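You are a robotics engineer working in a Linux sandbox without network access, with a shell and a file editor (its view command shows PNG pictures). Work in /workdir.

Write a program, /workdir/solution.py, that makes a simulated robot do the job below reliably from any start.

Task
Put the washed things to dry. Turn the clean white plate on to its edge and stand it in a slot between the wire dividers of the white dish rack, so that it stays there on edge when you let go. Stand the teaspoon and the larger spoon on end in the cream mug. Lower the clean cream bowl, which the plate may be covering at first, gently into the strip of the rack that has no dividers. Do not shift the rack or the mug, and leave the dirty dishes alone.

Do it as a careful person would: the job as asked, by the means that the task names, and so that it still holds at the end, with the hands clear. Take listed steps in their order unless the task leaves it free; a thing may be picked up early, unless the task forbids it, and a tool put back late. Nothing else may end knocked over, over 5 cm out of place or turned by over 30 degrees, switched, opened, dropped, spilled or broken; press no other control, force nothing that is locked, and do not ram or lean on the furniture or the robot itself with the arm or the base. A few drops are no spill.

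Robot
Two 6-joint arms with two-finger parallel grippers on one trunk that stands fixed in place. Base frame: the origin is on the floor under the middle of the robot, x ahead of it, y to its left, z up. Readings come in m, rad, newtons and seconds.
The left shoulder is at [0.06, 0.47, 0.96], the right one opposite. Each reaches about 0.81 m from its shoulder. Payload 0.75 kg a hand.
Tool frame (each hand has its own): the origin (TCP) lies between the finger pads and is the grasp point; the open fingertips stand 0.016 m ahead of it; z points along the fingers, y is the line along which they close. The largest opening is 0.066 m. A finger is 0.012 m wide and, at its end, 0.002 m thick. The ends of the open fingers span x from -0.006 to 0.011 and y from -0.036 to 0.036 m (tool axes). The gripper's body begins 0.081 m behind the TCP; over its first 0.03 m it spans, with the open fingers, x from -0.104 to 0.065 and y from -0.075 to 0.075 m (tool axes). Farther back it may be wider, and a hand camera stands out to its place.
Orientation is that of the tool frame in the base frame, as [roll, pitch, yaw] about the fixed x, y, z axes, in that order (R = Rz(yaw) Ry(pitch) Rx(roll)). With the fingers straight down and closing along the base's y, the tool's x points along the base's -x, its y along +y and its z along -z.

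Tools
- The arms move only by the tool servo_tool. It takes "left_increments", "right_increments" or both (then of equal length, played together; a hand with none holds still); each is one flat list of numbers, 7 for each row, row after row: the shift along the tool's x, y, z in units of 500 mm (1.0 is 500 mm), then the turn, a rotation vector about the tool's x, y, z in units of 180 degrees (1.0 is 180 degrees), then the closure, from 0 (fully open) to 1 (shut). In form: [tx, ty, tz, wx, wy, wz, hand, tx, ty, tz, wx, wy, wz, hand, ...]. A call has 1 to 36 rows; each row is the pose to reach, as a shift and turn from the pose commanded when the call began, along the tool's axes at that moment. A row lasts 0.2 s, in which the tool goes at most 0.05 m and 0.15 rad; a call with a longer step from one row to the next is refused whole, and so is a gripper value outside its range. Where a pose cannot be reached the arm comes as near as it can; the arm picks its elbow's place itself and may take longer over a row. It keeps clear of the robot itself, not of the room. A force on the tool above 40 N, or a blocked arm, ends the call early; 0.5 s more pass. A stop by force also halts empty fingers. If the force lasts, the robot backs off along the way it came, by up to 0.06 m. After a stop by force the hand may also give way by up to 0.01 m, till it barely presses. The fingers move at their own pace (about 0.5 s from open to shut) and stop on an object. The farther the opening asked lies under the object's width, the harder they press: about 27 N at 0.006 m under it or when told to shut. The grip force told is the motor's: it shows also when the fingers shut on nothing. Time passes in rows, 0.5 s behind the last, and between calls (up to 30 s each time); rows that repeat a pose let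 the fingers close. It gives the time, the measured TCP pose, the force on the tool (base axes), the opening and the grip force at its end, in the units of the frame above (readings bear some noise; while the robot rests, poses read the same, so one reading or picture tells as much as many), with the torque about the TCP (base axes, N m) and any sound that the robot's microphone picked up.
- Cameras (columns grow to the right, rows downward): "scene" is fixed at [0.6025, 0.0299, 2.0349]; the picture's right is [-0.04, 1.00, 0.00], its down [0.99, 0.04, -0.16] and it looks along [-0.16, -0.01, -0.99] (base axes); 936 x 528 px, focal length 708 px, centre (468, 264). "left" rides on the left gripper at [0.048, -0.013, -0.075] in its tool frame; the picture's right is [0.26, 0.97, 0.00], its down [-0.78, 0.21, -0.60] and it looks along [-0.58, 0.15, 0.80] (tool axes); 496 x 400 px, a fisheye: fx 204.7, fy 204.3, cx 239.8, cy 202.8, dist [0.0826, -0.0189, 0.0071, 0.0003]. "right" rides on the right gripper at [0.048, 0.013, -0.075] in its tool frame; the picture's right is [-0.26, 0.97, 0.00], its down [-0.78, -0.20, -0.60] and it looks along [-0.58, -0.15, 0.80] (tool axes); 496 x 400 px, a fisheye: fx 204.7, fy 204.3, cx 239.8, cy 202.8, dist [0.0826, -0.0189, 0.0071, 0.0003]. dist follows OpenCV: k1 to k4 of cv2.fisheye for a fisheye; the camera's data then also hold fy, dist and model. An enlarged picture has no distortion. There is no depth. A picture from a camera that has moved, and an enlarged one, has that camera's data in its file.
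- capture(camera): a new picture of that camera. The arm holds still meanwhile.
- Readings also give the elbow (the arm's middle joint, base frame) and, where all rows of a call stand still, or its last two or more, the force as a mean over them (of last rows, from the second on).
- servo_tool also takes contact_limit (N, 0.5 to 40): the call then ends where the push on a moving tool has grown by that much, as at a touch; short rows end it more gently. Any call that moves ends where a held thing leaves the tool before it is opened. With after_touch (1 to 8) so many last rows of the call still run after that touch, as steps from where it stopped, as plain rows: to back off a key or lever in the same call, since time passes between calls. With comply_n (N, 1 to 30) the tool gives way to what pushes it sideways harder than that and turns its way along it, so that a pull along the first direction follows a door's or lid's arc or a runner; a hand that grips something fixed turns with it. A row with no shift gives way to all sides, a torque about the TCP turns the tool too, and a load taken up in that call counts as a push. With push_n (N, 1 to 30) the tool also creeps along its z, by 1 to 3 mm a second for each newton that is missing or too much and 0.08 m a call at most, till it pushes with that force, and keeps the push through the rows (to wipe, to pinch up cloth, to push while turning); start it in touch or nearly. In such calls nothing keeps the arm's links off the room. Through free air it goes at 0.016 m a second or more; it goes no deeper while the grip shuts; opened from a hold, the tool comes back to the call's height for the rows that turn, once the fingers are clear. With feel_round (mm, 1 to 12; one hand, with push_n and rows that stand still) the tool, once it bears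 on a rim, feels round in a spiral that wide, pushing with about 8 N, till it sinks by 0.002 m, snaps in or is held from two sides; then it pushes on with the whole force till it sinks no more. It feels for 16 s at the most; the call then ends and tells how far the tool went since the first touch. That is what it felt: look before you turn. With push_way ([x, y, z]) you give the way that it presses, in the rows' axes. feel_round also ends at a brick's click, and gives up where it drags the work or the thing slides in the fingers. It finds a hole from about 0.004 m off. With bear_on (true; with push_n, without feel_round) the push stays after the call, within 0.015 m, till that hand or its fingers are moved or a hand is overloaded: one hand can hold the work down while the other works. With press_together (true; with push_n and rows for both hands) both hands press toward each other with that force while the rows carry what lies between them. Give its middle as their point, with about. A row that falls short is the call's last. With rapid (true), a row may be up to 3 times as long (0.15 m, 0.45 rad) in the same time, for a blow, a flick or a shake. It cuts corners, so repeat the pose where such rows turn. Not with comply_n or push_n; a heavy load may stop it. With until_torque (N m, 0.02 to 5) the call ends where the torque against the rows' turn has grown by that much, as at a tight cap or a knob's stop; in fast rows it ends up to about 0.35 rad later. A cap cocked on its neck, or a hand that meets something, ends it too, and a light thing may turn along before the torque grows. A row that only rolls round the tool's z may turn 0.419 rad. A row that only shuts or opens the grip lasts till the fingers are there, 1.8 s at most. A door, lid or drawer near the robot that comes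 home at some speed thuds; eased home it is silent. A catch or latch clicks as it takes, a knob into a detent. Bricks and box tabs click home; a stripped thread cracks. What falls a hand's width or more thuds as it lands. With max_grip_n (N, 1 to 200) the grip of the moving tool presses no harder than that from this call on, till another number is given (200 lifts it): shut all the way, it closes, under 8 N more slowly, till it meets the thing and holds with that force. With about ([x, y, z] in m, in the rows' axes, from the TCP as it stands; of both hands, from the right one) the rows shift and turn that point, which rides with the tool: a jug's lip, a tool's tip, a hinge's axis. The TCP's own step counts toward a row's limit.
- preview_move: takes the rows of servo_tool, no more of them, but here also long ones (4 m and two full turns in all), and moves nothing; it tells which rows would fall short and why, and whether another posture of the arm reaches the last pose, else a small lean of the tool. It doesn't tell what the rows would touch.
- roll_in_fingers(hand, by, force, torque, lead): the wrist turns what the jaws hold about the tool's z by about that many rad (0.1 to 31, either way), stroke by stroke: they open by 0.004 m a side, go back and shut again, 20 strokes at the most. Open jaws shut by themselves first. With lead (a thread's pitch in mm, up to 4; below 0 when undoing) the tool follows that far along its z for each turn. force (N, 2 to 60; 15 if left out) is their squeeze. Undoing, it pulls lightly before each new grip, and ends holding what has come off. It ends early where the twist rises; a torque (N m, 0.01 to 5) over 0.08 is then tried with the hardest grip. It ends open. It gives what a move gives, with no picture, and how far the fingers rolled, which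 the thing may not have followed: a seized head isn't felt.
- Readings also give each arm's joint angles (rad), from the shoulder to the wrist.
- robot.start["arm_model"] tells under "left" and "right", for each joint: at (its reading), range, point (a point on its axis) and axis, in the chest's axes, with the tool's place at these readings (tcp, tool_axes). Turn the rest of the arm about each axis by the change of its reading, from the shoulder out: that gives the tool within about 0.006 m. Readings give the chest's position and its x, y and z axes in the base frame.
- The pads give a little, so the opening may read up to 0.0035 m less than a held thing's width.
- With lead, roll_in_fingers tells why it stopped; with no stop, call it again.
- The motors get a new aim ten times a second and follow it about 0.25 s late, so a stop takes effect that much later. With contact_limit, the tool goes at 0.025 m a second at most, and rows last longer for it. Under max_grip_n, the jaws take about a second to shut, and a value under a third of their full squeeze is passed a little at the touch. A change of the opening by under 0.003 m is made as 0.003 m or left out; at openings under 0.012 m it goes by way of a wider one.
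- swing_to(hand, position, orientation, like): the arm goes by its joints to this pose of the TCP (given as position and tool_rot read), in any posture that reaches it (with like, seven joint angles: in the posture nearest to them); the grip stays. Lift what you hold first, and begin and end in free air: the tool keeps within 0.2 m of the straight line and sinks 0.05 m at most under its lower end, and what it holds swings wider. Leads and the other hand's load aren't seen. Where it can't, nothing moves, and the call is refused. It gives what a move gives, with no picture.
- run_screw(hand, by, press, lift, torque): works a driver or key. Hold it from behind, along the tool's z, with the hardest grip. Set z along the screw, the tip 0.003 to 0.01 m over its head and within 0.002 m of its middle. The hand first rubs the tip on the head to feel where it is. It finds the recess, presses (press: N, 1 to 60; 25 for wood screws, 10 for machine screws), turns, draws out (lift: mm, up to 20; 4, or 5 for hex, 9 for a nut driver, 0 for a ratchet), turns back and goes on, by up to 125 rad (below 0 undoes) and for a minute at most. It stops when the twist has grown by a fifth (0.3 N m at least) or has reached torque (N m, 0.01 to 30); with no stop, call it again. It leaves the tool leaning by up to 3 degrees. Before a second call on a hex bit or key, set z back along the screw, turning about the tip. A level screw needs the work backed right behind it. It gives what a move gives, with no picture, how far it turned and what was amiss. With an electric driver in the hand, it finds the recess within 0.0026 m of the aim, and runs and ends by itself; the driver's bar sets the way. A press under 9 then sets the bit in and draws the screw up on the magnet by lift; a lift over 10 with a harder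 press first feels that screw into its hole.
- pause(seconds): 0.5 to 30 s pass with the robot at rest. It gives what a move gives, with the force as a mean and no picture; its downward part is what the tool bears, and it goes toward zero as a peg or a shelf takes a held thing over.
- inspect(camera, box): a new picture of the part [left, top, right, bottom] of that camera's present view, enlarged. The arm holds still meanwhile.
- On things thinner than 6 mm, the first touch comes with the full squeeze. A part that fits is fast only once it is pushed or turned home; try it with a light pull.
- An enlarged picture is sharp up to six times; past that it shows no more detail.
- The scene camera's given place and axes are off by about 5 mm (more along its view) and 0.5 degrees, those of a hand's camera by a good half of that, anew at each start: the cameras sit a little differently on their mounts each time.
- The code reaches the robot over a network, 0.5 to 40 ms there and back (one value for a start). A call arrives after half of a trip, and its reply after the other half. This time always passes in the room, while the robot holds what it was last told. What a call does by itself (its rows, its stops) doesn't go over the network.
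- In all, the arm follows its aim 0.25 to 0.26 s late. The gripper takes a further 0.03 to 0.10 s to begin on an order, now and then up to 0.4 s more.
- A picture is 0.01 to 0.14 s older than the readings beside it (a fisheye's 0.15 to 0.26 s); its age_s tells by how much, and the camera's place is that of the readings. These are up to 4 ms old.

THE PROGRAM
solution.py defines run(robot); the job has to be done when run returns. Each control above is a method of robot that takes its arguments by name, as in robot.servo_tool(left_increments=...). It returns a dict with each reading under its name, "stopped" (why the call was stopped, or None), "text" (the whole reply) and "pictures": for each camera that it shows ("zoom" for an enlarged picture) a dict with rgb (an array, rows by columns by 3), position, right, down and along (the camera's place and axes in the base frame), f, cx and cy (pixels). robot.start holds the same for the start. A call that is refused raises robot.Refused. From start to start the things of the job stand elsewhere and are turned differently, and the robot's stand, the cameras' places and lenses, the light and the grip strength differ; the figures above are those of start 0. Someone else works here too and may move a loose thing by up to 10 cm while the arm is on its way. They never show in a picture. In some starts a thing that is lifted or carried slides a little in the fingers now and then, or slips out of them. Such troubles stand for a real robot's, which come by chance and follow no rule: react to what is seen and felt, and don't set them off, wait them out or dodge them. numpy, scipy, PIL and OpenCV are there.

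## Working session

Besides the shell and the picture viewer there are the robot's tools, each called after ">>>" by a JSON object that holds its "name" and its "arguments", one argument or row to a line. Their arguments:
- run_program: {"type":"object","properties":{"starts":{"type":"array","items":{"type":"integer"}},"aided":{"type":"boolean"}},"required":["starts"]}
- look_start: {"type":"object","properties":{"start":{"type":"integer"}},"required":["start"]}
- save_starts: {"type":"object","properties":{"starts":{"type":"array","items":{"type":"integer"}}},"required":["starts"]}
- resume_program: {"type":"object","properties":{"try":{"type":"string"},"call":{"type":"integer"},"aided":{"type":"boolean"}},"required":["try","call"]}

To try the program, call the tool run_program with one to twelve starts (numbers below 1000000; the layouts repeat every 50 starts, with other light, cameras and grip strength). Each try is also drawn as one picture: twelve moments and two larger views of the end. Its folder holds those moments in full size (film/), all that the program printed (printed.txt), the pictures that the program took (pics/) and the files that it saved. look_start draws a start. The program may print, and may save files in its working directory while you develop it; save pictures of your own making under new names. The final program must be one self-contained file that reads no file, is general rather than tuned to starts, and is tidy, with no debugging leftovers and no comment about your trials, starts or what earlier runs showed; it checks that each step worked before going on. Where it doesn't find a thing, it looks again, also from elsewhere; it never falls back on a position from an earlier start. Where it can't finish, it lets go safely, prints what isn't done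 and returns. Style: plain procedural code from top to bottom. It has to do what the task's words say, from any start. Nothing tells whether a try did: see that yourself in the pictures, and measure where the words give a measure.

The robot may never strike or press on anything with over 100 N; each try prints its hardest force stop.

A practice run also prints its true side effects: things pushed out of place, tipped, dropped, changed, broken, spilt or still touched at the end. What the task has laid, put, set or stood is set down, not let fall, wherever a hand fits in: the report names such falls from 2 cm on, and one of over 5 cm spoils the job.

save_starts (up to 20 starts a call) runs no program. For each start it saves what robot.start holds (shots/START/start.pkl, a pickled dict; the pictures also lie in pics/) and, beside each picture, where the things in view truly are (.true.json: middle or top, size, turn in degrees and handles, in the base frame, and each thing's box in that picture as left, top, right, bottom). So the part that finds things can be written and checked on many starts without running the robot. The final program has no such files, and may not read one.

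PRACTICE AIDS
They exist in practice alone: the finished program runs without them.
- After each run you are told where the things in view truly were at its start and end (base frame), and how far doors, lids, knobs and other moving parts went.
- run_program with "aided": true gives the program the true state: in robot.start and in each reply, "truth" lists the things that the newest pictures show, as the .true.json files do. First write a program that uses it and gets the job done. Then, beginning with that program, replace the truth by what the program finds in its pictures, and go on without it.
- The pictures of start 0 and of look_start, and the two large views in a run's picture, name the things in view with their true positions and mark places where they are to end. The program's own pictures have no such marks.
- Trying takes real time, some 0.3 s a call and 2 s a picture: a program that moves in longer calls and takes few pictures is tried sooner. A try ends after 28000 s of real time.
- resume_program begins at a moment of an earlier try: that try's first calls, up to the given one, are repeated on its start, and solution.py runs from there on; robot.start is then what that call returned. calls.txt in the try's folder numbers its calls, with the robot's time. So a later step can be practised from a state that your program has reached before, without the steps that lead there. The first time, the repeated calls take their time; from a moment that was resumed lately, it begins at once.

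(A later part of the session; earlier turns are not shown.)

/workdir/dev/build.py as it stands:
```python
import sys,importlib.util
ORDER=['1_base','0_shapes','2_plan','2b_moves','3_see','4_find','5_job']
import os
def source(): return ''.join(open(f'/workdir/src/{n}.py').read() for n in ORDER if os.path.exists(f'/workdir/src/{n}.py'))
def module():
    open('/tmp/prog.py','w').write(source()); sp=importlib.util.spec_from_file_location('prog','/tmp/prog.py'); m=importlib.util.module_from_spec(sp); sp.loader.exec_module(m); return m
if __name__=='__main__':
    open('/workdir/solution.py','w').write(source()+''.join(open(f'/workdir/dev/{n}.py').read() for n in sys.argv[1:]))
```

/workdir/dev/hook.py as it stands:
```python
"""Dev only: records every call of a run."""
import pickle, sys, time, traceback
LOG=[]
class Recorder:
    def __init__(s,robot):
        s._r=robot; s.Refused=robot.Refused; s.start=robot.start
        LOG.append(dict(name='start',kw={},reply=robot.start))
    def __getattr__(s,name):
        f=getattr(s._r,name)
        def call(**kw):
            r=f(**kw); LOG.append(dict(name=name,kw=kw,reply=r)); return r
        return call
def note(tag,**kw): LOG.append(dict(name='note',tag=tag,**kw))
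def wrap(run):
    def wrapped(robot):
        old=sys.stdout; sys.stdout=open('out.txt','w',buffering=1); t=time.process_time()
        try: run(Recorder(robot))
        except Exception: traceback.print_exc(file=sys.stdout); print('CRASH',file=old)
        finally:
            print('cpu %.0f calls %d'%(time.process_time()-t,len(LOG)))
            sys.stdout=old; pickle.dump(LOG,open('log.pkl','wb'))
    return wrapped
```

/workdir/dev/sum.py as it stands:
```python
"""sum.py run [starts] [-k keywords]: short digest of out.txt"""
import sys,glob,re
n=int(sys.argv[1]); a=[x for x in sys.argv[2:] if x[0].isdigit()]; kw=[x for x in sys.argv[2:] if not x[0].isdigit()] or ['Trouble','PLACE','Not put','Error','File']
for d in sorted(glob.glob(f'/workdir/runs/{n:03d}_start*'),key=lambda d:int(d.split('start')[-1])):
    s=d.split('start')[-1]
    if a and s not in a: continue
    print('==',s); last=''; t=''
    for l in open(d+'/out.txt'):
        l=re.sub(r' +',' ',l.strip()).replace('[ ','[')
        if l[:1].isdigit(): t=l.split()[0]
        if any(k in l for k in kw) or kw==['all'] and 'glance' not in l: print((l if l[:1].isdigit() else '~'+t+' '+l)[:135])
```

View /workdir/runs/040_start45/film.png

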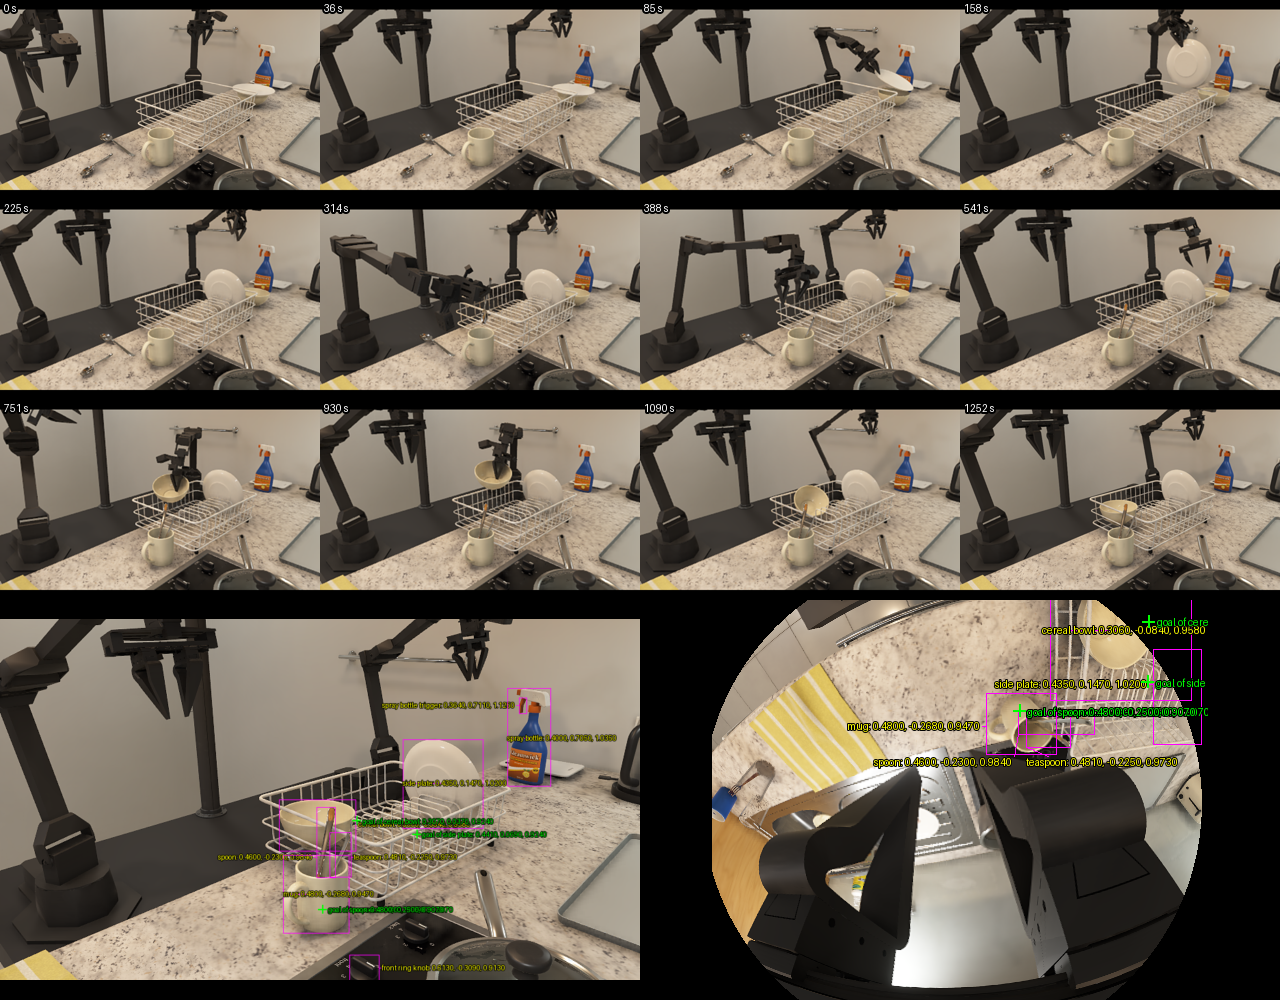

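View /workdir/runs/040_start49/film.png

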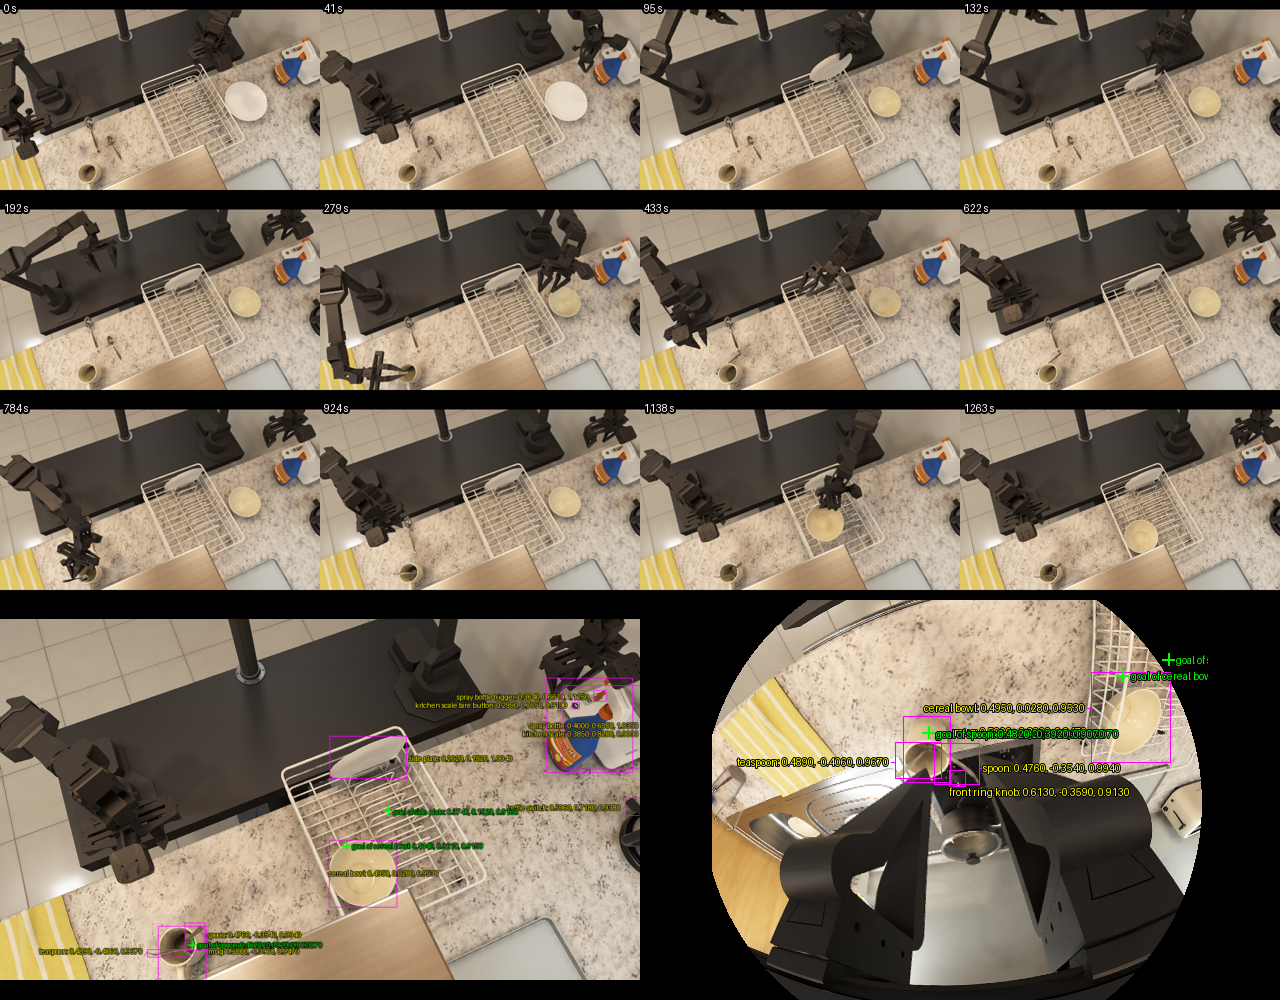

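View /workdir/runs/040_start40/film.png

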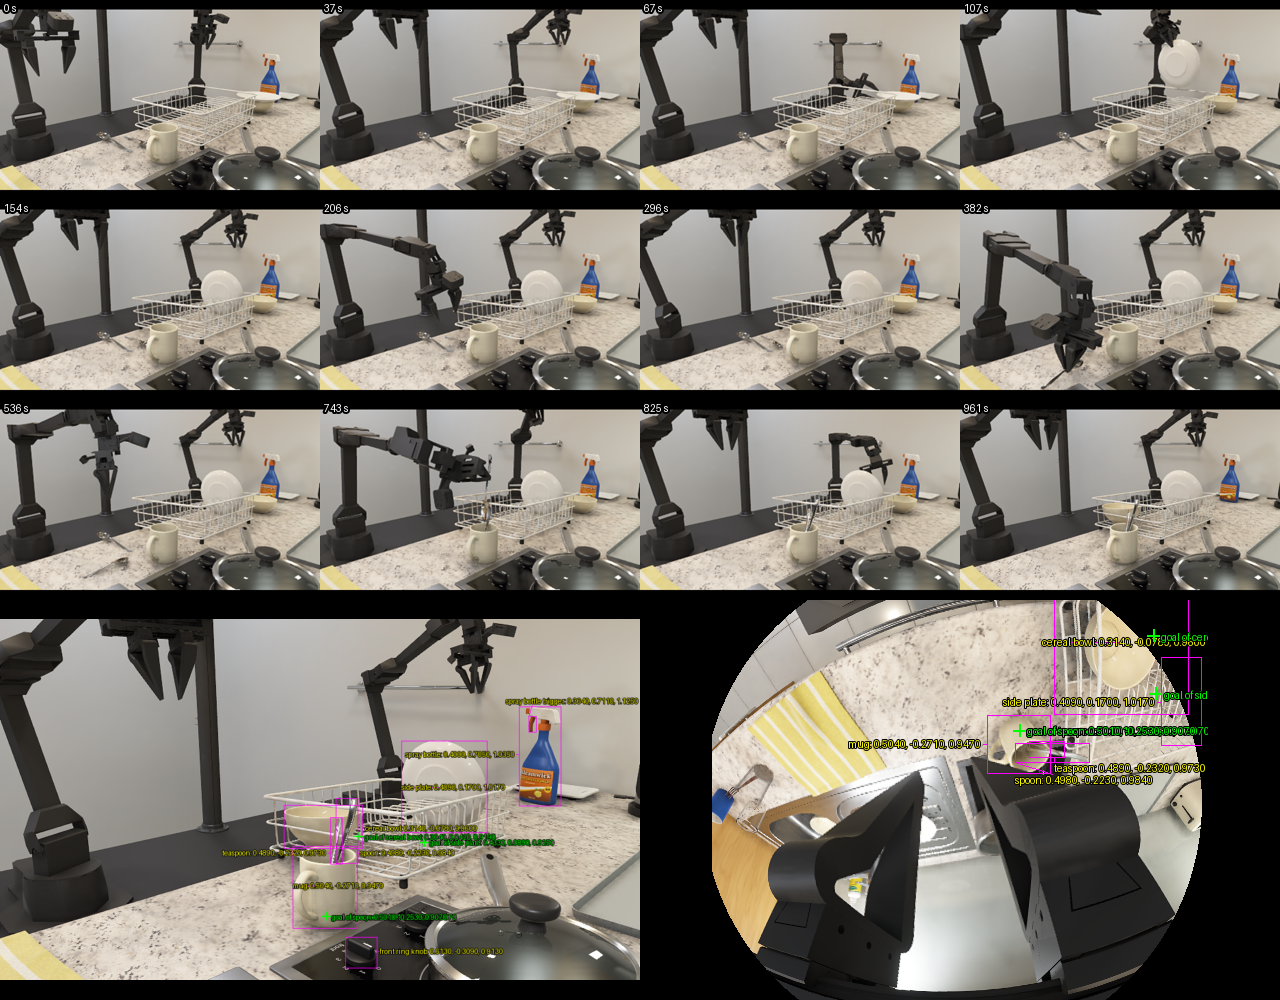

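View /workdir/runs/040_start47/film.png

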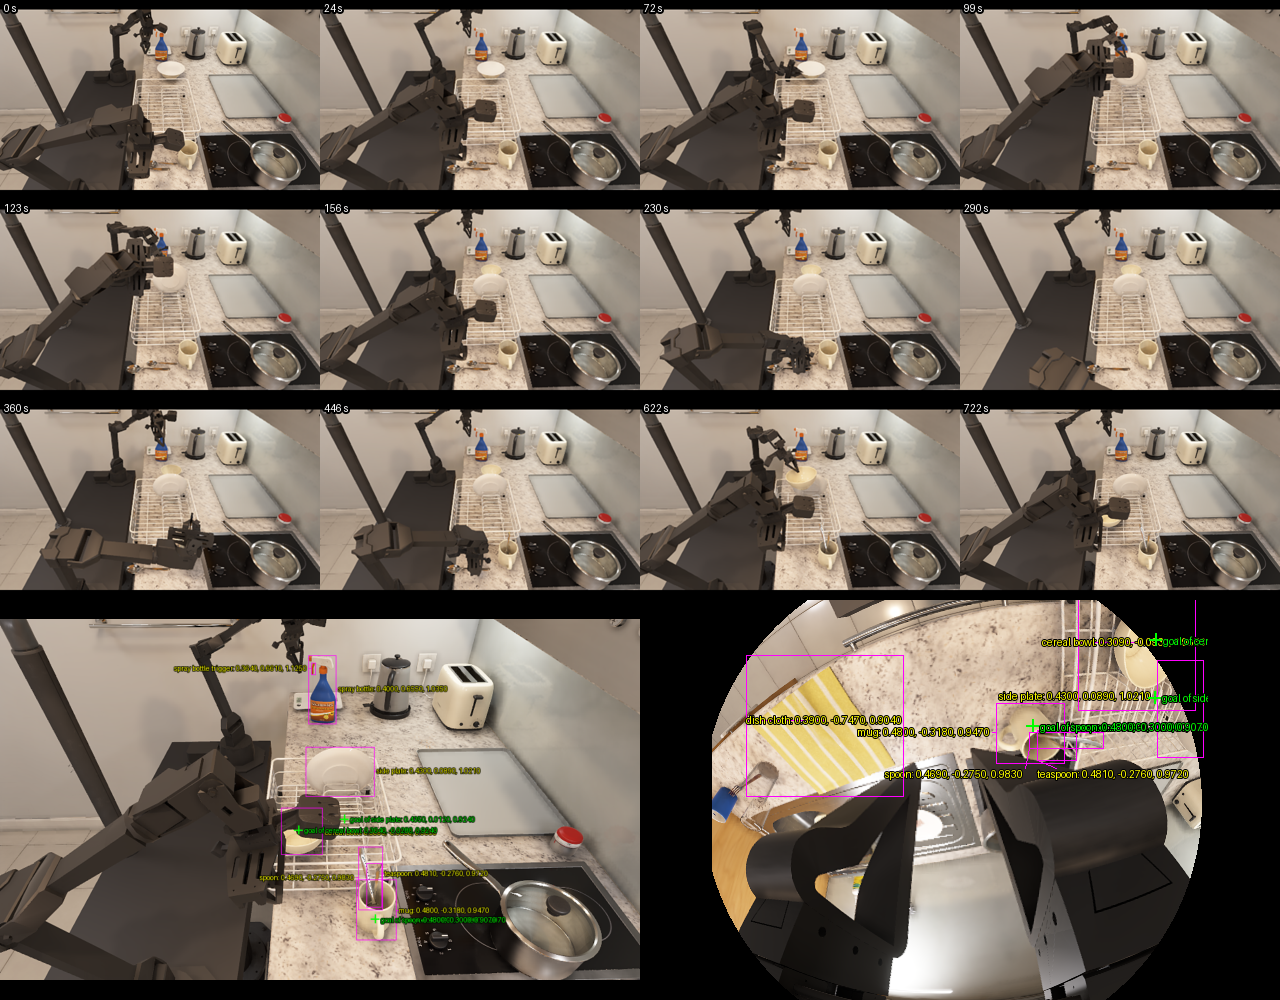

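```bash
cd /workdir; awk '{print $1,$2,$4}' runs/040_start45/calls.txt | awk '{k=$3; if(k!=p){printf "%s(%s)%s ", $1,int($2),substr(k,1,3)}; p=k}' | fold -w 200 | tail -22; cat dev/diag.py | head -120
```

```text
1(0)ins 3(6)ser 4(6)cap 5(10)ser 9(18)cap 10(22)ser 13(26)cap 14(26)ins 15(30)ser 17(31)cap 18(32)ins 19(36)ser 21(37)cap 22(37)ins 23(45)ser 26(53)cap 27(55)ser 29(56)cap 30(57)ser 62(162)cap 64(163)
ins 66(164)ser 67(164)ins 69(164)cap 70(169)ser 122(217)ins 124(225)ser 125(225)cap 126(229)ser 127(229)cap 128(229)ins 130(233)ser 133(238)cap 134(238)ins 135(243)ser 137(246)cap 138(246)ins 139(250)
ser 141(253)cap 142(253)ins 143(263)ser 145(265)cap 146(266)ser 148(268)cap 149(268)ser 181(297)cap 182(304)ser 187(315)cap 189(316)ins 191(317)ser 192(317)ins 195(320)ser 244(361)ins 245(365)ser 247(
367)ins 248(372)ser 249(372)ins 250(377)ser 255(394)cap 256(396)ser 258(397)cap 259(398)ser 293(434)cap 294(441)ser 298(451)cap 300(452)ins 302(453)ser 303(453)ins 306(457)ser 353(496)ins 354(500)ser 
356(502)ins 357(506)ser 358(506)ins 359(511)ser 363(517)cap 364(518)ins 365(522)ser 367(524)cap 368(524)ins 369(529)ser 371(530)cap 372(531)ins 373(541)ser 375(543)cap 376(545)ser 378(546)cap 379(547)
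ser 406(584)ins 408(592)ser 409(592)cap 410(597)ser 411(597)cap 412(597)ins 414(601)ser 416(605)cap 417(606)ins 418(610)ser 420(612)cap 421(612)ins 422(616)ser 424(618)cap 425(619)ins 426(630)ser 428(
633)cap 429(641)ser 430(641)cap 431(642)ser 433(644)cap 434(644)ser 460(683)cap 462(683)ins 464(685)ser 465(685)ins 468(690)ser 472(699)cap 474(700)ins 476(701)ser 477(701)ins 480(707)ser 485(718)cap 
487(718)ins 489(720)ser 490(720)ins 493(724)ser 543(772)cap 545(773)ins 547(774)ser 548(774)ins 551(779)ser 556(790)cap 558(790)ins 560(791)ser 561(791)ins 564(797)ser 569(807)cap 571(808)ins 573(809)
ser 574(809)ins 577(813)ser 621(856)cap 623(857)ins 625(858)ser 626(858)ins 629(863)ser 634(874)cap 636(875)ins 638(876)ser 639(876)ins 642(881)ser 647(893)cap 649(893)ins 651(895)ser 652(895)ins 655(
899)ser 664(917)cap 666(918)ins 668(919)ser 669(919)ins 672(924)ser 677(935)cap 679(935)ins 681(937)ser 682(937)ins 685(942)ser 689(952)cap 691(952)ins 693(953)ser 694(953)ins 697(957)ser 752(1008)ins
 754(1016)ser 756(1018)cap 757(1022)ser 759(1025)cap 760(1025)ins 762(1026)ser 768(1039)ins 770(1047)ser 772(1048)cap 773(1053)ser 775(1055)cap 776(1055)ins 778(1060)ser 782(1067)cap 783(1067)ins 784(
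1071)ser 785(1071)cap 786(1071)ins 787(1075)ser 788(1075)cap 789(1075)ins 790(1081)ser 792(1082)cap 793(1082)ins 794(1086)ser 796(1090)cap 797(1090)ins 798(1096)ser 799(1096)cap 800(1096)ins 801(1100)
ser 803(1101)cap 804(1101)ins 805(1115)ser 807(1117)cap 808(1119)ser 810(1120)cap 811(1121)ser 831(1154)cap 833(1155)ins 835(1156)ser 836(1156)ins 839(1161)ser 903(1221)ins 905(1229)ser 907(1231)cap 9
08(1236)ser 910(1238)cap 911(1238)ins 913(1243)ser 

# ---- dev wrapper
import sys; sys.path.insert(0,'/workdir/dev')
import hook, logs
np.set_printoptions(suppress=True,linewidth=200)
W=[]; NM={'plate':'side plate','bowl':'cereal bowl'}
def _chain(n=3):
    f=sys._getframe(2); out=[]
    while f and len(out)<n:
        k=f.f_code.co_name
        if k not in('g','attempt','<listcomp>','<genexpr>','<lambda>') and k[0]!='_': out.append(k)
        f=f.f_back
    return '<'.join(out)
def _wrap(name,after=None,before=None):
    f=globals()[name]
    def g(*a,**k):
        b=before(*a) if before else None; r=f(*a,**k)
        if after: after(r,b,*a)
        return r
    globals()[name]=g
def _t(): return '%d'%(len(hook.LOG))
def _pic(arm):
    hook.note(_chain(4).split('<',0)[0],read=arm.read,hand=true_pose(arm),error=arm.error.copy(),mount=arm.mount,holds=arm.holds,grip=arm.grip,things=dict(W[0].things)); return hook.LOG[-1]
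def _truth(name):
    for e in hook.LOG[::-1][:12]:
        t=logs.named(e.get('reply',{}).get('truth')).get(NM.get(name,name))
        if t: return t
def _fix():
    for e in hook.LOG[::-1]:
        s=logs.named(e.get('reply',{}).get('truth')).get('strip')
        if s:
            r=W[0].things['rack']; return shift(*s['top'][:2],.9)@turn(Z,(s['yaw']+90)*DEG)@shift(.083)@np.linalg.inv(shift(*r[:2,3],.9)@turn(Z,np.arctan2(r[1,0],r[0,0])))
def _err(name,P):
    t=_truth(name); F=_fix()
    if not t or F is None or 'centre' not in t: return ''
    c=(F@P@{'plate':shift(z=-.01),'bowl':shift(z=-.034),'spoon':shift(z=.009),'teaspoon':shift(z=.007),'mug':shift(.019,0,.0475)}[name])[:3,3]
    return 'err %s'%((c-t['centre'])*1000).round().astype(int)
SC=[0]
_wrap('fit',lambda r,b,*a:SC.__setitem__(0,r[1]))
_wrap('find_rack',lambda r,b,w:print(_t(),'rack %.2f'%SC[0],w.things['rack'][:3,3].round(3),(w.things['rack'][2,:2]/DEG).round(1)),lambda w:W.append(w))
def _g(r,b,w,arm,*a):
    b['hand0']=b['hand']; b['hand']=true_pose(arm); d=difference(b['hand'],b['hand0']); b['score']=SC[0]
    print(_t(),'  glance',arm.side[0],b['tag'].split('<')[0],'%.2f'%SC[0],*(['%.0fmm %.1fdeg'%(length(d[:3])*1000,length(d[3:])/DEG)] if r.shows_rack else []))
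_wrap('glance',_g,lambda w,arm,*a:_pic(arm))
_snapshot=snapshot
def snapshot(arm):
    if _chain(1)!='glance': _pic(arm)
    return _snapshot(arm)
_wrap('close_up',None,lambda arm,*a:_pic(arm))
_refine=refine; RF=[]
def refine(*a):
    o=_refine(*a); RF.append(o); return o
def _rec(P,b,w,views,name,mid,uns,least):
    near=lambda p:P is not None and length(difference(p,P)[:2])<.02 and (name not in SPOON_SCALE or abs(difference(p,P)[5])<.3)
    print(_t(),' recognise',name,len(views),'best %.2f other %.2f'%(max([s for p,s in RF if near(p)]+[0]),max([s for p,s in RF if not near(p)]+[0])),*([P[:3,3].round(3),'tilt %.0f'%(np.arccos(min(1,P[2,2]))/DEG),_err(name,P)] if P is not None else ['NONE']),*(['askew %.2f'%max(LD)] if LD else []))
LD=[]; _wrap('locate_dish',lambda r,*a:LD.append(r[1]))
_wrap('recognise',_rec,lambda *a:(RF.clear(),LD.clear()))
_wrap('sight',lambda r,b,w,v,n,*_:print(_t(),' sight',n,'%.2f'%SC[0],r,(difference(w.things[n],b)[:3]*1000).round(),'%.0fdeg'%(length(difference(w.things[n],b)[3:])/DEG),_err(n,w.things[n])),lambda w,v,n,*_:w.things[n])
_wrap('choose',lambda r,b,cost,*rg:print(_t(),'choose %.3f'%r[1],r[0].round(2)))
def _m(r,b,w,arm,h,reach,least):
    d=difference(arm.grip@np.linalg.inv(b[0]),np.eye(4)); print(_t(),' grip',arm.holds,'%.2f'%SC[0],(d[:3]*1000).round(),(d[3:]/DEG).round(),'hand',(difference(true_pose(arm),FG[0])[:3]*1000).round(),_err(arm.holds,true_pose(arm)@arm.grip))
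_wrap('measure_grip',_m,lambda w,arm,h,r,l:(arm.grip,))
FG=[0]
def _fg(name,hand,grip,width,pairs,own,reach):
    FG[0]=hand; hook.note('fit_grip',thing=name,hand_pose=hand,grip=grip,pairs=[[(v.picture,v.pose) for v in p] for p in pairs],own=(own.picture,own.pose),reach=reach,width=width,true=_truth(name),rack=W[0].things['rack'])
_wrap('fit_grip',None,_fg)
_wrap('shortfall',lambda r,b,*a:print(_t(),' short',_chain(1),(r*1000).round(),'w',a[0].width))
def _p(r,b,w,arm,n):
    t=_truth(n) or {}; print(_t(),'IN PLACE' if r else 'NOT IN PLACE',n,'%.2f'%SC[0],_err(n,w.things[n]),'true',t.get('centre'),t.get('tilt'))
_wrap('is_in_place',_p)
def _ls(r,b,views,name,mug):
    hook.note('locate_spoon',thing=name,views=[(v.picture,v.pose) for v in views],mug=mug,true=_truth(name),rack=W[0].things['rack'])
    if name=='teaspoon': k=SC[0]; print(_t(),' aslarge %.2f'%_locate_spoon(views,'spoon',mug)[1]); SC[0]=k
_locate_spoon=locate_spoon; _wrap('locate_spoon',_ls)
def _pr(r,b,w,arm,goal):
    J=r[-1]; T=forward(arm,J,arm.error)[1]; h=crowding(w,arm,T,outer_balls(arm),0)+strain(w,arm,J)+2*load_strain(arm.holds,arm.grip,T)
    if h>.015: print(_t(),' HAZARD %.3f'%h,_chain(3))
_wrap('plan_route',_pr)
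_take=take_reading
def take_reading(arm,reply):
    _take(arm,reply)
    if arm.holds and hook.LOG[-1]['name']=='servo_tool': hook.LOG[-1]['held']=(arm.holds,true_pose(arm),arm.grip,_chain(5))
_main=run
def _run(robot):
    try: _main(robot)
    finally: hook.note('fix',fix=_fix())
run=hook.wrap(_run)
```

```bash
cd /workdir; ls runs/040_start45/pics/*.png | sed 's/.*\///' | awk -F_ '$1>=170' | tr '\n' ' ' | cut -c1-1500; python3 dev/build.py diag
```

```text
172_right.png 175_right.png 210_right.png 217_left.png 218_right.png 219_zoom.png 220_zoom.png 222_zoom.png 223_zoom.png 224_zoom.png 276_zoom.png 280_zoom.png 282_zoom.png 289_right.png 292_right.png 329_right.png 334_left.png 335_right.png 336_zoom.png 337_zoom.png 339_zoom.png 340_zoom.png 341_zoom.png 391_zoom.png 394_zoom.png 396_zoom.png 402_left.png 403_zoom.png 406_left.png 407_zoom.png 410_left.png 411_zoom.png 415_left.png 418_left.png 447_zoom.png 448_zoom.png 450_left.png 452_right.png 453_zoom.png 454_zoom.png 458_left.png 459_zoom.png 462_left.png 463_zoom.png 466_left.png 467_zoom.png 470_left.png 473_left.png 476_left.png 504_right.png 505_left.png 506_zoom.png 507_zoom.png 509_zoom.png 510_zoom.png 511_zoom.png 516_right.png 517_left.png 518_zoom.png 519_zoom.png 521_zoom.png 522_zoom.png 523_zoom.png 530_right.png 531_left.png 532_zoom.png 533_zoom.png 535_zoom.png 536_zoom.png 537_zoom.png 589_right.png 590_left.png 591_zoom.png 592_zoom.png 594_zoom.png 595_zoom.png 596_zoom.png 602_right.png 603_left.png 604_zoom.png 606_zoom.png 608_zoom.png 609_zoom.png 610_zoom.png 616_right.png 617_left.png 618_zoom.png 619_zoom.png 621_zoom.png 622_zoom.png 623_zoom.png 669_right.png 670_left.png 671_zoom.png 672_zoom.png 674_zoom.png 675_zoom.png 676_zoom.png 682_right.png 683_left.png 684_zoom.png 685_zoom.png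 687_zoom.png 688_zoom.png 689_zoom.png 696_right.png 697_left.png 698_zoom.png 699_zoom.png 701_zoom.png 702_zoom.png 703_zoom.png 713_right.png 714_left.png
```

>>> {"name": "run_program", "arguments": {
  "starts": [45,95,49],
  "aided": true
}}

```text
start 45: the program ran to its end; ended at 1464 s after 878 calls; force stops 0; side effects: dessert spoon on the floor; picture: runs/041_start45/film.png
truly, at the start (base frame, m): side plate middle [0.46, 0.43, 0.972], turned -90.0 degrees; dish rack top [0.448, 0.09, 0.924], turned -90.0 degrees; teaspoon middle [0.361, -0.402, 0.907], turned -72.0 degrees; drying mug top [0.48, -0.25, 0.907], turned -90.0 degrees; spoon middle [0.309, -0.295, 0.909], turned -180.0 degrees; cereal bowl middle [0.46, 0.43, 0.934], turned -90.0 degrees; dish rack top [0.317, 0.05, 0.924], turned -90.0 degrees; dish rack middle [0.4, 0.05, 0.963], turned -90.0 degrees; dish cloth middle [0.39, -0.697, 0.904], its own corners [[0.253, -0.58, 0.903], [0.267, -0.831, 0.904], [0.526, -0.817, 0.905], [0.509, -0.561, 0.903]], 100% lying open; mug middle [0.48, -0.268, 0.947], turned -90.0 degrees; front ring knob middle [0.613, -0.309, 0.913], turned to 0.0 degrees (shut 0.0, open 270.0)
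truly, at the end (base frame, m): side plate middle [0.442, 0.166, 1.02], turned -8.0 degrees; dish rack top [0.448, 0.088, 0.924], turned -90.0 degrees; teaspoon middle [0.471, -0.234, 0.97], turned -54.0 degrees; drying mug top [0.48, -0.25, 0.907], turned -90.0 degrees; cereal bowl middle [0.324, -0.073, 0.958], turned -141.0 degrees; dish rack top [0.317, 0.049, 0.924], turned -90.0 degrees; spray bottle trigger middle [0.364, 0.711, 1.125], turned to -0.0 degrees (shut 0.0, open 20.0); spray bottle middle [0.4, 0.705, 1.035], turned -10.0 degrees; mug middle [0.48, -0.268, 0.947], turned -90.0 degrees; front ring knob middle [0.613, -0.309, 0.913], turned to 0.0 degrees (shut 0.0, open 270.0)
truly, parts that move: front ring knob turns from 0 (shut) to 270 (open) degrees: 0 at the start, 0 to 0 on the way, 0 at the end; dishwasher program dial turns from 0 (shut) to 240 (open) degrees: 0 at the start, 0 to 0 on the way, 0 at the end; spray bottle trigger turns from 0 (shut) to 20 (open) degrees: -0 at the start, -0 to -0 on the way, -0 at the end; back ring knob turns from 0 (shut) to 270 (open) degrees: 0 at the start, 0 to 0 on the way, 0 at the end; kitchen scale tare button slides from 0 (shut) to 2 (open) mm: -0 at the start, -0 to -0 on the way, -0 at the end; top drawer slides from 0 (shut) to 475 (open) mm: 0 at the start, 0 to 0 on the way, 0 at the end; second drawer slides from 0 (shut) to 475 (open) mm: 0 at the start, 0 to 0 on the way, 0 at the end; kettle switch turns from 0 (shut) to 14 (open) degrees: 0 at the start, 0 to 0 on the way, 0 at the end

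start 95: the program ran to its end; ended at 2194 s after 1430 calls; force stops 0; side effects: dessert spoon on the floor; dish cloth was pushed out of place; picture: runs/041_start95/film.png
truly, at the start (base frame, m): side plate middle [0.46, 0.43, 0.972], turned -90.0 degrees; dish rack top [0.448, 0.09, 0.924], turned -90.0 degrees; teaspoon middle [0.361, -0.402, 0.907], turned -72.0 degrees; drying mug top [0.48, -0.25, 0.907], turned -90.0 degrees; spoon middle [0.309, -0.295, 0.909], turned -180.0 degrees; dish rack top [0.317, 0.05, 0.924], turned -90.0 degrees; dish rack middle [0.4, 0.05, 0.963], turned -90.0 degrees; dish cloth middle [0.39, -0.697, 0.904], its own corners [[0.253, -0.58, 0.903], [0.267, -0.831, 0.904], [0.526, -0.817, 0.905], [0.509, -0.561, 0.903]], 100% lying open; mug middle [0.48, -0.268, 0.947], turned -90.0 degrees; front ring knob middle [0.613, -0.309, 0.913], turned to 0.0 degrees (shut 0.0, open 270.0)
truly, at the end (base frame, m): side plate middle [0.443, 0.166, 1.02], turned -7.0 degrees; dish rack top [0.448, 0.089, 0.924], turned -90.0 degrees; teaspoon middle [0.473, -0.235, 0.968], turned -84.0 degrees; drying mug top [0.48, -0.25, 0.907], turned -90.0 degrees; spoon middle [0.28, -0.616, 0.009], turned 123.0 degrees; cereal bowl middle [0.323, -0.074, 0.958], turned -141.0 degrees; dish rack top [0.317, 0.049, 0.924], turned -90.0 degrees; spray bottle trigger middle [0.364, 0.711, 1.125], turned to -0.0 degrees (shut 0.0, open 20.0); mug middle [0.48, -0.268, 0.947], turned -90.0 degrees; dish cloth middle [0.42, -0.232, 0.921], its own corners [[0.517, -0.173, 0.903], [0.352, -0.334, 0.904], [0.432, -0.187, 0.908], [0.473, -0.174, 0.952]], 26% lying open; spray bottle middle [0.4, 0.705, 1.035], turned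 -10.0 degrees; front ring knob middle [0.613, -0.309, 0.913], turned to 0.0 degrees (shut 0.0, open 270.0)
truly, parts that move: front ring knob turns from 0 (shut) to 270 (open) degrees: 0 at the start, 0 to 0 on the way, 0 at the end; dishwasher program dial turns from 0 (shut) to 240 (open) degrees: 0 at the start, 0 to 0 on the way, 0 at the end; spray bottle trigger turns from 0 (shut) to 20 (open) degrees: -0 at the start, -0 to -0 on the way, -0 at the end; back ring knob turns from 0 (shut) to 270 (open) degrees: 0 at the start, 0 to 0 on the way, 0 at the end; kitchen scale tare button slides from 0 (shut) to 2 (open) mm: -0 at the start, -0 to -0 on the way, -0 at the end; top drawer slides from 0 (shut) to 475 (open) mm: 0 at the start, 0 to 0 on the way, 0 at the end; second drawer slides from 0 (shut) to 475 (open) mm: 0 at the start, 0 to 0 on the way, 0 at the end; kettle switch turns from 0 (shut) to 14 (open) degrees: 0 at the start, 0 to 0 on the way, 0 at the end

start 49: the program ran to its end; ended at 660 s after 480 calls; force stops 0; side effects: none; picture: runs/041_start49/film.png
truly, at the start (base frame, m): side plate middle [0.46, 0.38, 0.972], turned -90.0 degrees; dish rack top [0.377, 0.149, 0.919], turned 1.0 degrees; teaspoon middle [0.415, -0.269, 0.907], turned -171.0 degrees; drying mug top [0.48, -0.398, 0.907], turned -13.0 degrees; spoon middle [0.309, -0.345, 0.909], turned -180.0 degrees; dish rack top [0.418, 0.019, 0.929], turned 1.0 degrees; mug middle [0.497, -0.402, 0.947], turned -13.0 degrees; dish rack middle [0.416, 0.104, 0.963], turned 1.0 degrees; dish cloth middle [0.39, -0.747, 0.904], its own corners [[0.253, -0.63, 0.903], [0.267, -0.881, 0.904], [0.526, -0.867, 0.905], [0.509, -0.611, 0.903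]], 100% lying open; front ring knob middle [0.613, -0.359, 0.913], turned to 0.0 degrees (shut 0.0, open 270.0)
truly, at the end (base frame, m): side plate middle [0.265, 0.162, 1.01], turned 95.0 degrees; dish rack top [0.377, 0.149, 0.919], turned 1.0 degrees; teaspoon middle [0.48, -0.377, 0.97], turned -134.0 degrees; drying mug top [0.48, -0.398, 0.907], turned -13.0 degrees; spoon middle [0.51, -0.405, 0.985], turned -172.0 degrees; cereal bowl middle [0.462, 0.028, 0.965], turned -137.0 degrees; dish rack top [0.418, 0.019, 0.929], turned 1.0 degrees; spray bottle trigger middle [0.364, 0.661, 1.125], turned to -0.0 degrees (shut 0.0, open 20.0); spray bottle middle [0.4, 0.655, 1.035], turned -10.0 degrees; mug middle [0.497, -0.402, 0.947], turned -13.0 degrees; front ring knob middle [0.613, -0.359, 0.913], turned to 0.0 degrees (shut 0.0, open 270.0); back ring knob middle [0.613, -0.239, 0.913], turned to 0.0 degrees (shut 0.0, open 270.0); kitchen scale tare button middle [0.299, 0.765, 0.919], slid to -0.0 (shut 0.0, open 0.002); kettle switch middle [0.596, 0.718, 0.938], turned to 0.0 degrees (shut 0.0, open 14.0); kitchen scale middle [0.385, 0.82, 0.909], turned -90.0 degrees
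truly, parts that move: front ring knob turns from 0 (shut) to 270 (open) degrees: 0 at the start, 0 to 0 on the way, 0 at the end; spray bottle trigger turns from 0 (shut) to 20 (open) degrees: -0 at the start, -0 to -0 on the way, -0 at the end; kitchen scale tare button slides from 0 (shut) to 2 (open) mm: -0 at the start, -0 to -0 on the way, -0 at the end; kettle lid turns from 0 (shut) to 82 (open) degrees: -0 at the start, -0 to -0 on the way, -0 at the end; kettle switch turns from 0 (shut) to 14 (open) degrees: 0 at the start, 0 to 0 on the way, 0 at the end; back ring knob turns from 0 (shut) to 270 (open) degrees: 0 at the start, 0 to 0 on the way, 0 at the end; top drawer slides from 0 (shut) to 475 (open) mm: 0 at the start, 0 to 0 on the way, 0 at the end; second drawer slides from 0 (shut) to 475 (open) mm: 0 at the start, 0 to 0 on the way, 0 at the end
```

```bash
cd /workdir; python3 dev/sum.py 041 45 all | cut -c1-150 | sed -n '1,70p'
```

```text
== 45
3 rack 0.81 [0.407 0.043 0.9 ] [0. 0.]
31 recognise plate 3 best 0.75 other 0.29 [0.463 0.422 0.981] tilt 0 err [-2 -1 -1]
31 recognise bowl 3 best 0.00 other 0.23 NONE
31 choose 0.003 [0.45 0.34 0.17 0. 0. 6.57 0.78 0.08 0. -0.62]
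37 sight plate 0.80 True [4. 2. -2.] 0deg err [2 0 -3]
41 sight plate 0.75 True [1. 2. 5.] 1deg err [3 3 2]
50 short pick [-0. -0. 0.] w 0.036
60 choose 0.002 [6.89 0.78 0.08 0. -0.52]
78 grip plate 0.40 [0. -0. 6.] [0. -1. 0.] hand [-1. -4. 4.] err [2 -6 -1]
78 choose 0.001 [6.89 0.81 0.08 0. -0.12]
117 short put [-0. 3. 2.] w 0.0039
131 rack 0.70 [0.406 0.042 0.9 ] [0. 0.]
141 IN PLACE plate 0.34 err [1 9 -4] true [0.442, 0.166, 1.02] 81
160 recognise mug 3 best 0.68 other 0.34 [0.488 -0.256 0.9 ] tilt 0 err [2 0 1]
160 recognise spoon 3 best 0.49 other 0.43 [0.322 -0.3 0.9 ] tilt 0 err [7 2 0]
160 recognise teaspoon 3 best 0.60 other 0.45 [0.371 -0.414 0.9 ] tilt 0 err [3 -5 0]
160 choose 0.001 [-0.03 -0. 0.1 -0. -0.98 0.18 2.08 0.07 0. 0. ]
164 sight teaspoon 0.53 True [-2. 6. -0.] 1deg err [1 1 0]
168 sight teaspoon 0.16 False [0. 0. 0.] 0deg err [13 56 0]
~168 Trouble: the teaspoon has been moved
189 recognise mug 3 best 0.71 other 0.42 [0.489 -0.256 0.9 ] tilt 0 err [4 0 1]
189 recognise spoon 3 best 0.51 other 0.33 [0.32 -0.3 0.9 ] tilt 0 err [5 2 0]
189 recognise teaspoon 3 best 0.50 other 0.45 [0.361 -0.461 0.9 ] tilt 0 err [5 3 0]
189 choose 0.001 [-0.03 0. 0.09 -0. -0.97 0.19 2.05 0.03 0. 0. ]
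193 sight teaspoon 0.41 True [-2. -3. 0.] 1deg err [3 0 0]
197 sight teaspoon 0.39 True [0. 1. -0.] 1deg err [3 1 0]
217 short pick [-1. -0. -3.] w 0.0208
230 sight mug 0.64 True [-1. -1. 0.] 0deg err [3 -1 1]
230 choose 0.001 [0.2 1.57 0.1 0. 0. ]
249 grip teaspoon 0.38 [-3. -2. -1.] [-11. 5. 1.] hand [1. 0. 1.] err [3 0 0]
249 choose 0.000 [0.17 2.01 0.7 0. 0. ]
286 short put [1. -0. 0.] w 0.0015
307 aslarge 0.17
307 NOT IN PLACE teaspoon 0.28 err [7 -10 11] true [0.471, -0.234, 0.97] 110
322 aslarge 0.14
322 NOT IN PLACE teaspoon 0.27 err [7 -10 11] true [0.471, -0.234, 0.97] 110
340 recognise mug 3 best 0.66 other 0.32 [0.489 -0.253 0.9 ] tilt 0 err [4 3 1]
340 recognise spoon 3 best 0.50 other 0.31 [0.322 -0.3 0.9 ] tilt 0 err [7 2 0]
340 recognise teaspoon 3 best 0.00 other 0.46 NONE
351 recognise mug 5 best 0.68 other 0.34 [0.49 -0.254 0.9 ] tilt 0 err [4 3 1]
351 recognise spoon 5 best 0.50 other 0.33 [0.322 -0.3 0.9 ] tilt 0 err [7 2 0]
351 recognise teaspoon 5 best 0.46 other 0.43 [0.332 -0.292 0.9 ] tilt 0 err [-145 -51 -63]
351 choose 0.033 [-0. -0.35 0.45 -0.36 -0.16 0.3 0.41 0.49 0.01 0. ]
351 choose 0.027 [0.01 -0.39 -0.08 -0.28 -0.38 0.03 -0.1 -1.99]
355 sight teaspoon 0.43 True [-9. -7. 0.] 4deg err [-154 -58 -63]
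359 sight teaspoon 0.43 True [-3. -0. 0.] 1deg err [-157 -58 -63]
376 short pick [-0. 1. -3.] w 0.0215
~376 Trouble: the fingers did not get a good hold of the teaspoon
399 recognise mug 3 best 0.67 other 0.31 [0.491 -0.254 0.9 ] tilt 0 err [6 2 1]
399 recognise spoon 3 best 0.49 other 0.29 [0.32 -0.313 0.9 ] tilt 0 err [7 2 0]
399 recognise teaspoon 3 best 0.00 other 0.44 NONE
410 recognise mug 5 best 0.68 other 0.32 [0.489 -0.254 0.9 ] tilt 0 err [3 2 1]
410 recognise spoon 5 best 0.51 other 0.40 [0.315 -0.315 0.9 ] tilt 0 err [2 0 0]
410 recognise teaspoon 5 best 0.00 other 0.45 NONE
421 recognise mug 7 best 0.76 other 0.45 [0.487 -0.256 0.9 ] tilt 0 err [0 0 0]
421 recognise spoon 7 best 0.51 other 0.40 [0.315 -0.315 0.9 ] tilt 0 err [2 0 0]
421 recognise teaspoon 7 best 0.00 other 0.45 NONE
~421 Trouble: the teaspoon is not to be seen
440 recognise mug 3 best 0.66 other 0.31 [0.49 -0.254 0.9 ] tilt 0 err [4 2 1]
440 recognise spoon 3 best 0.48 other 0.30 [0.324 -0.315 0.9 ] tilt 0 err [10 0 0]
440 recognise teaspoon 3 best 0.00 other 0.44 NONE
451 recognise mug 5 best 0.68 other 0.34 [0.488 -0.253 0.9 ] tilt 0 err [3 3 1]
451 recognise spoon 5 best 0.51 other 0.32 [0.316 -0.315 0.9 ] tilt 0 err [2 0 0]
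451 recognise teaspoon 5 best 0.00 other 0.45 NONE
462 recognise mug 7 best 0.76 other 0.45 [0.487 -0.255 0.9 ] tilt 0 err [0 1 1]
462 recognise spoon 7 best 0.51 other 0.32 [0.316 -0.315 0.9 ] tilt 0 err [2 0 0]
462 recognise teaspoon 7 best 0.00 other 0.46 NONE
~462 Trouble: the teaspoon is not to be seen
481 recognise mug 3 best 0.66 other 0.39 [0.487 -0.254 0.9 ] tilt 0 err [1 2 1]
```

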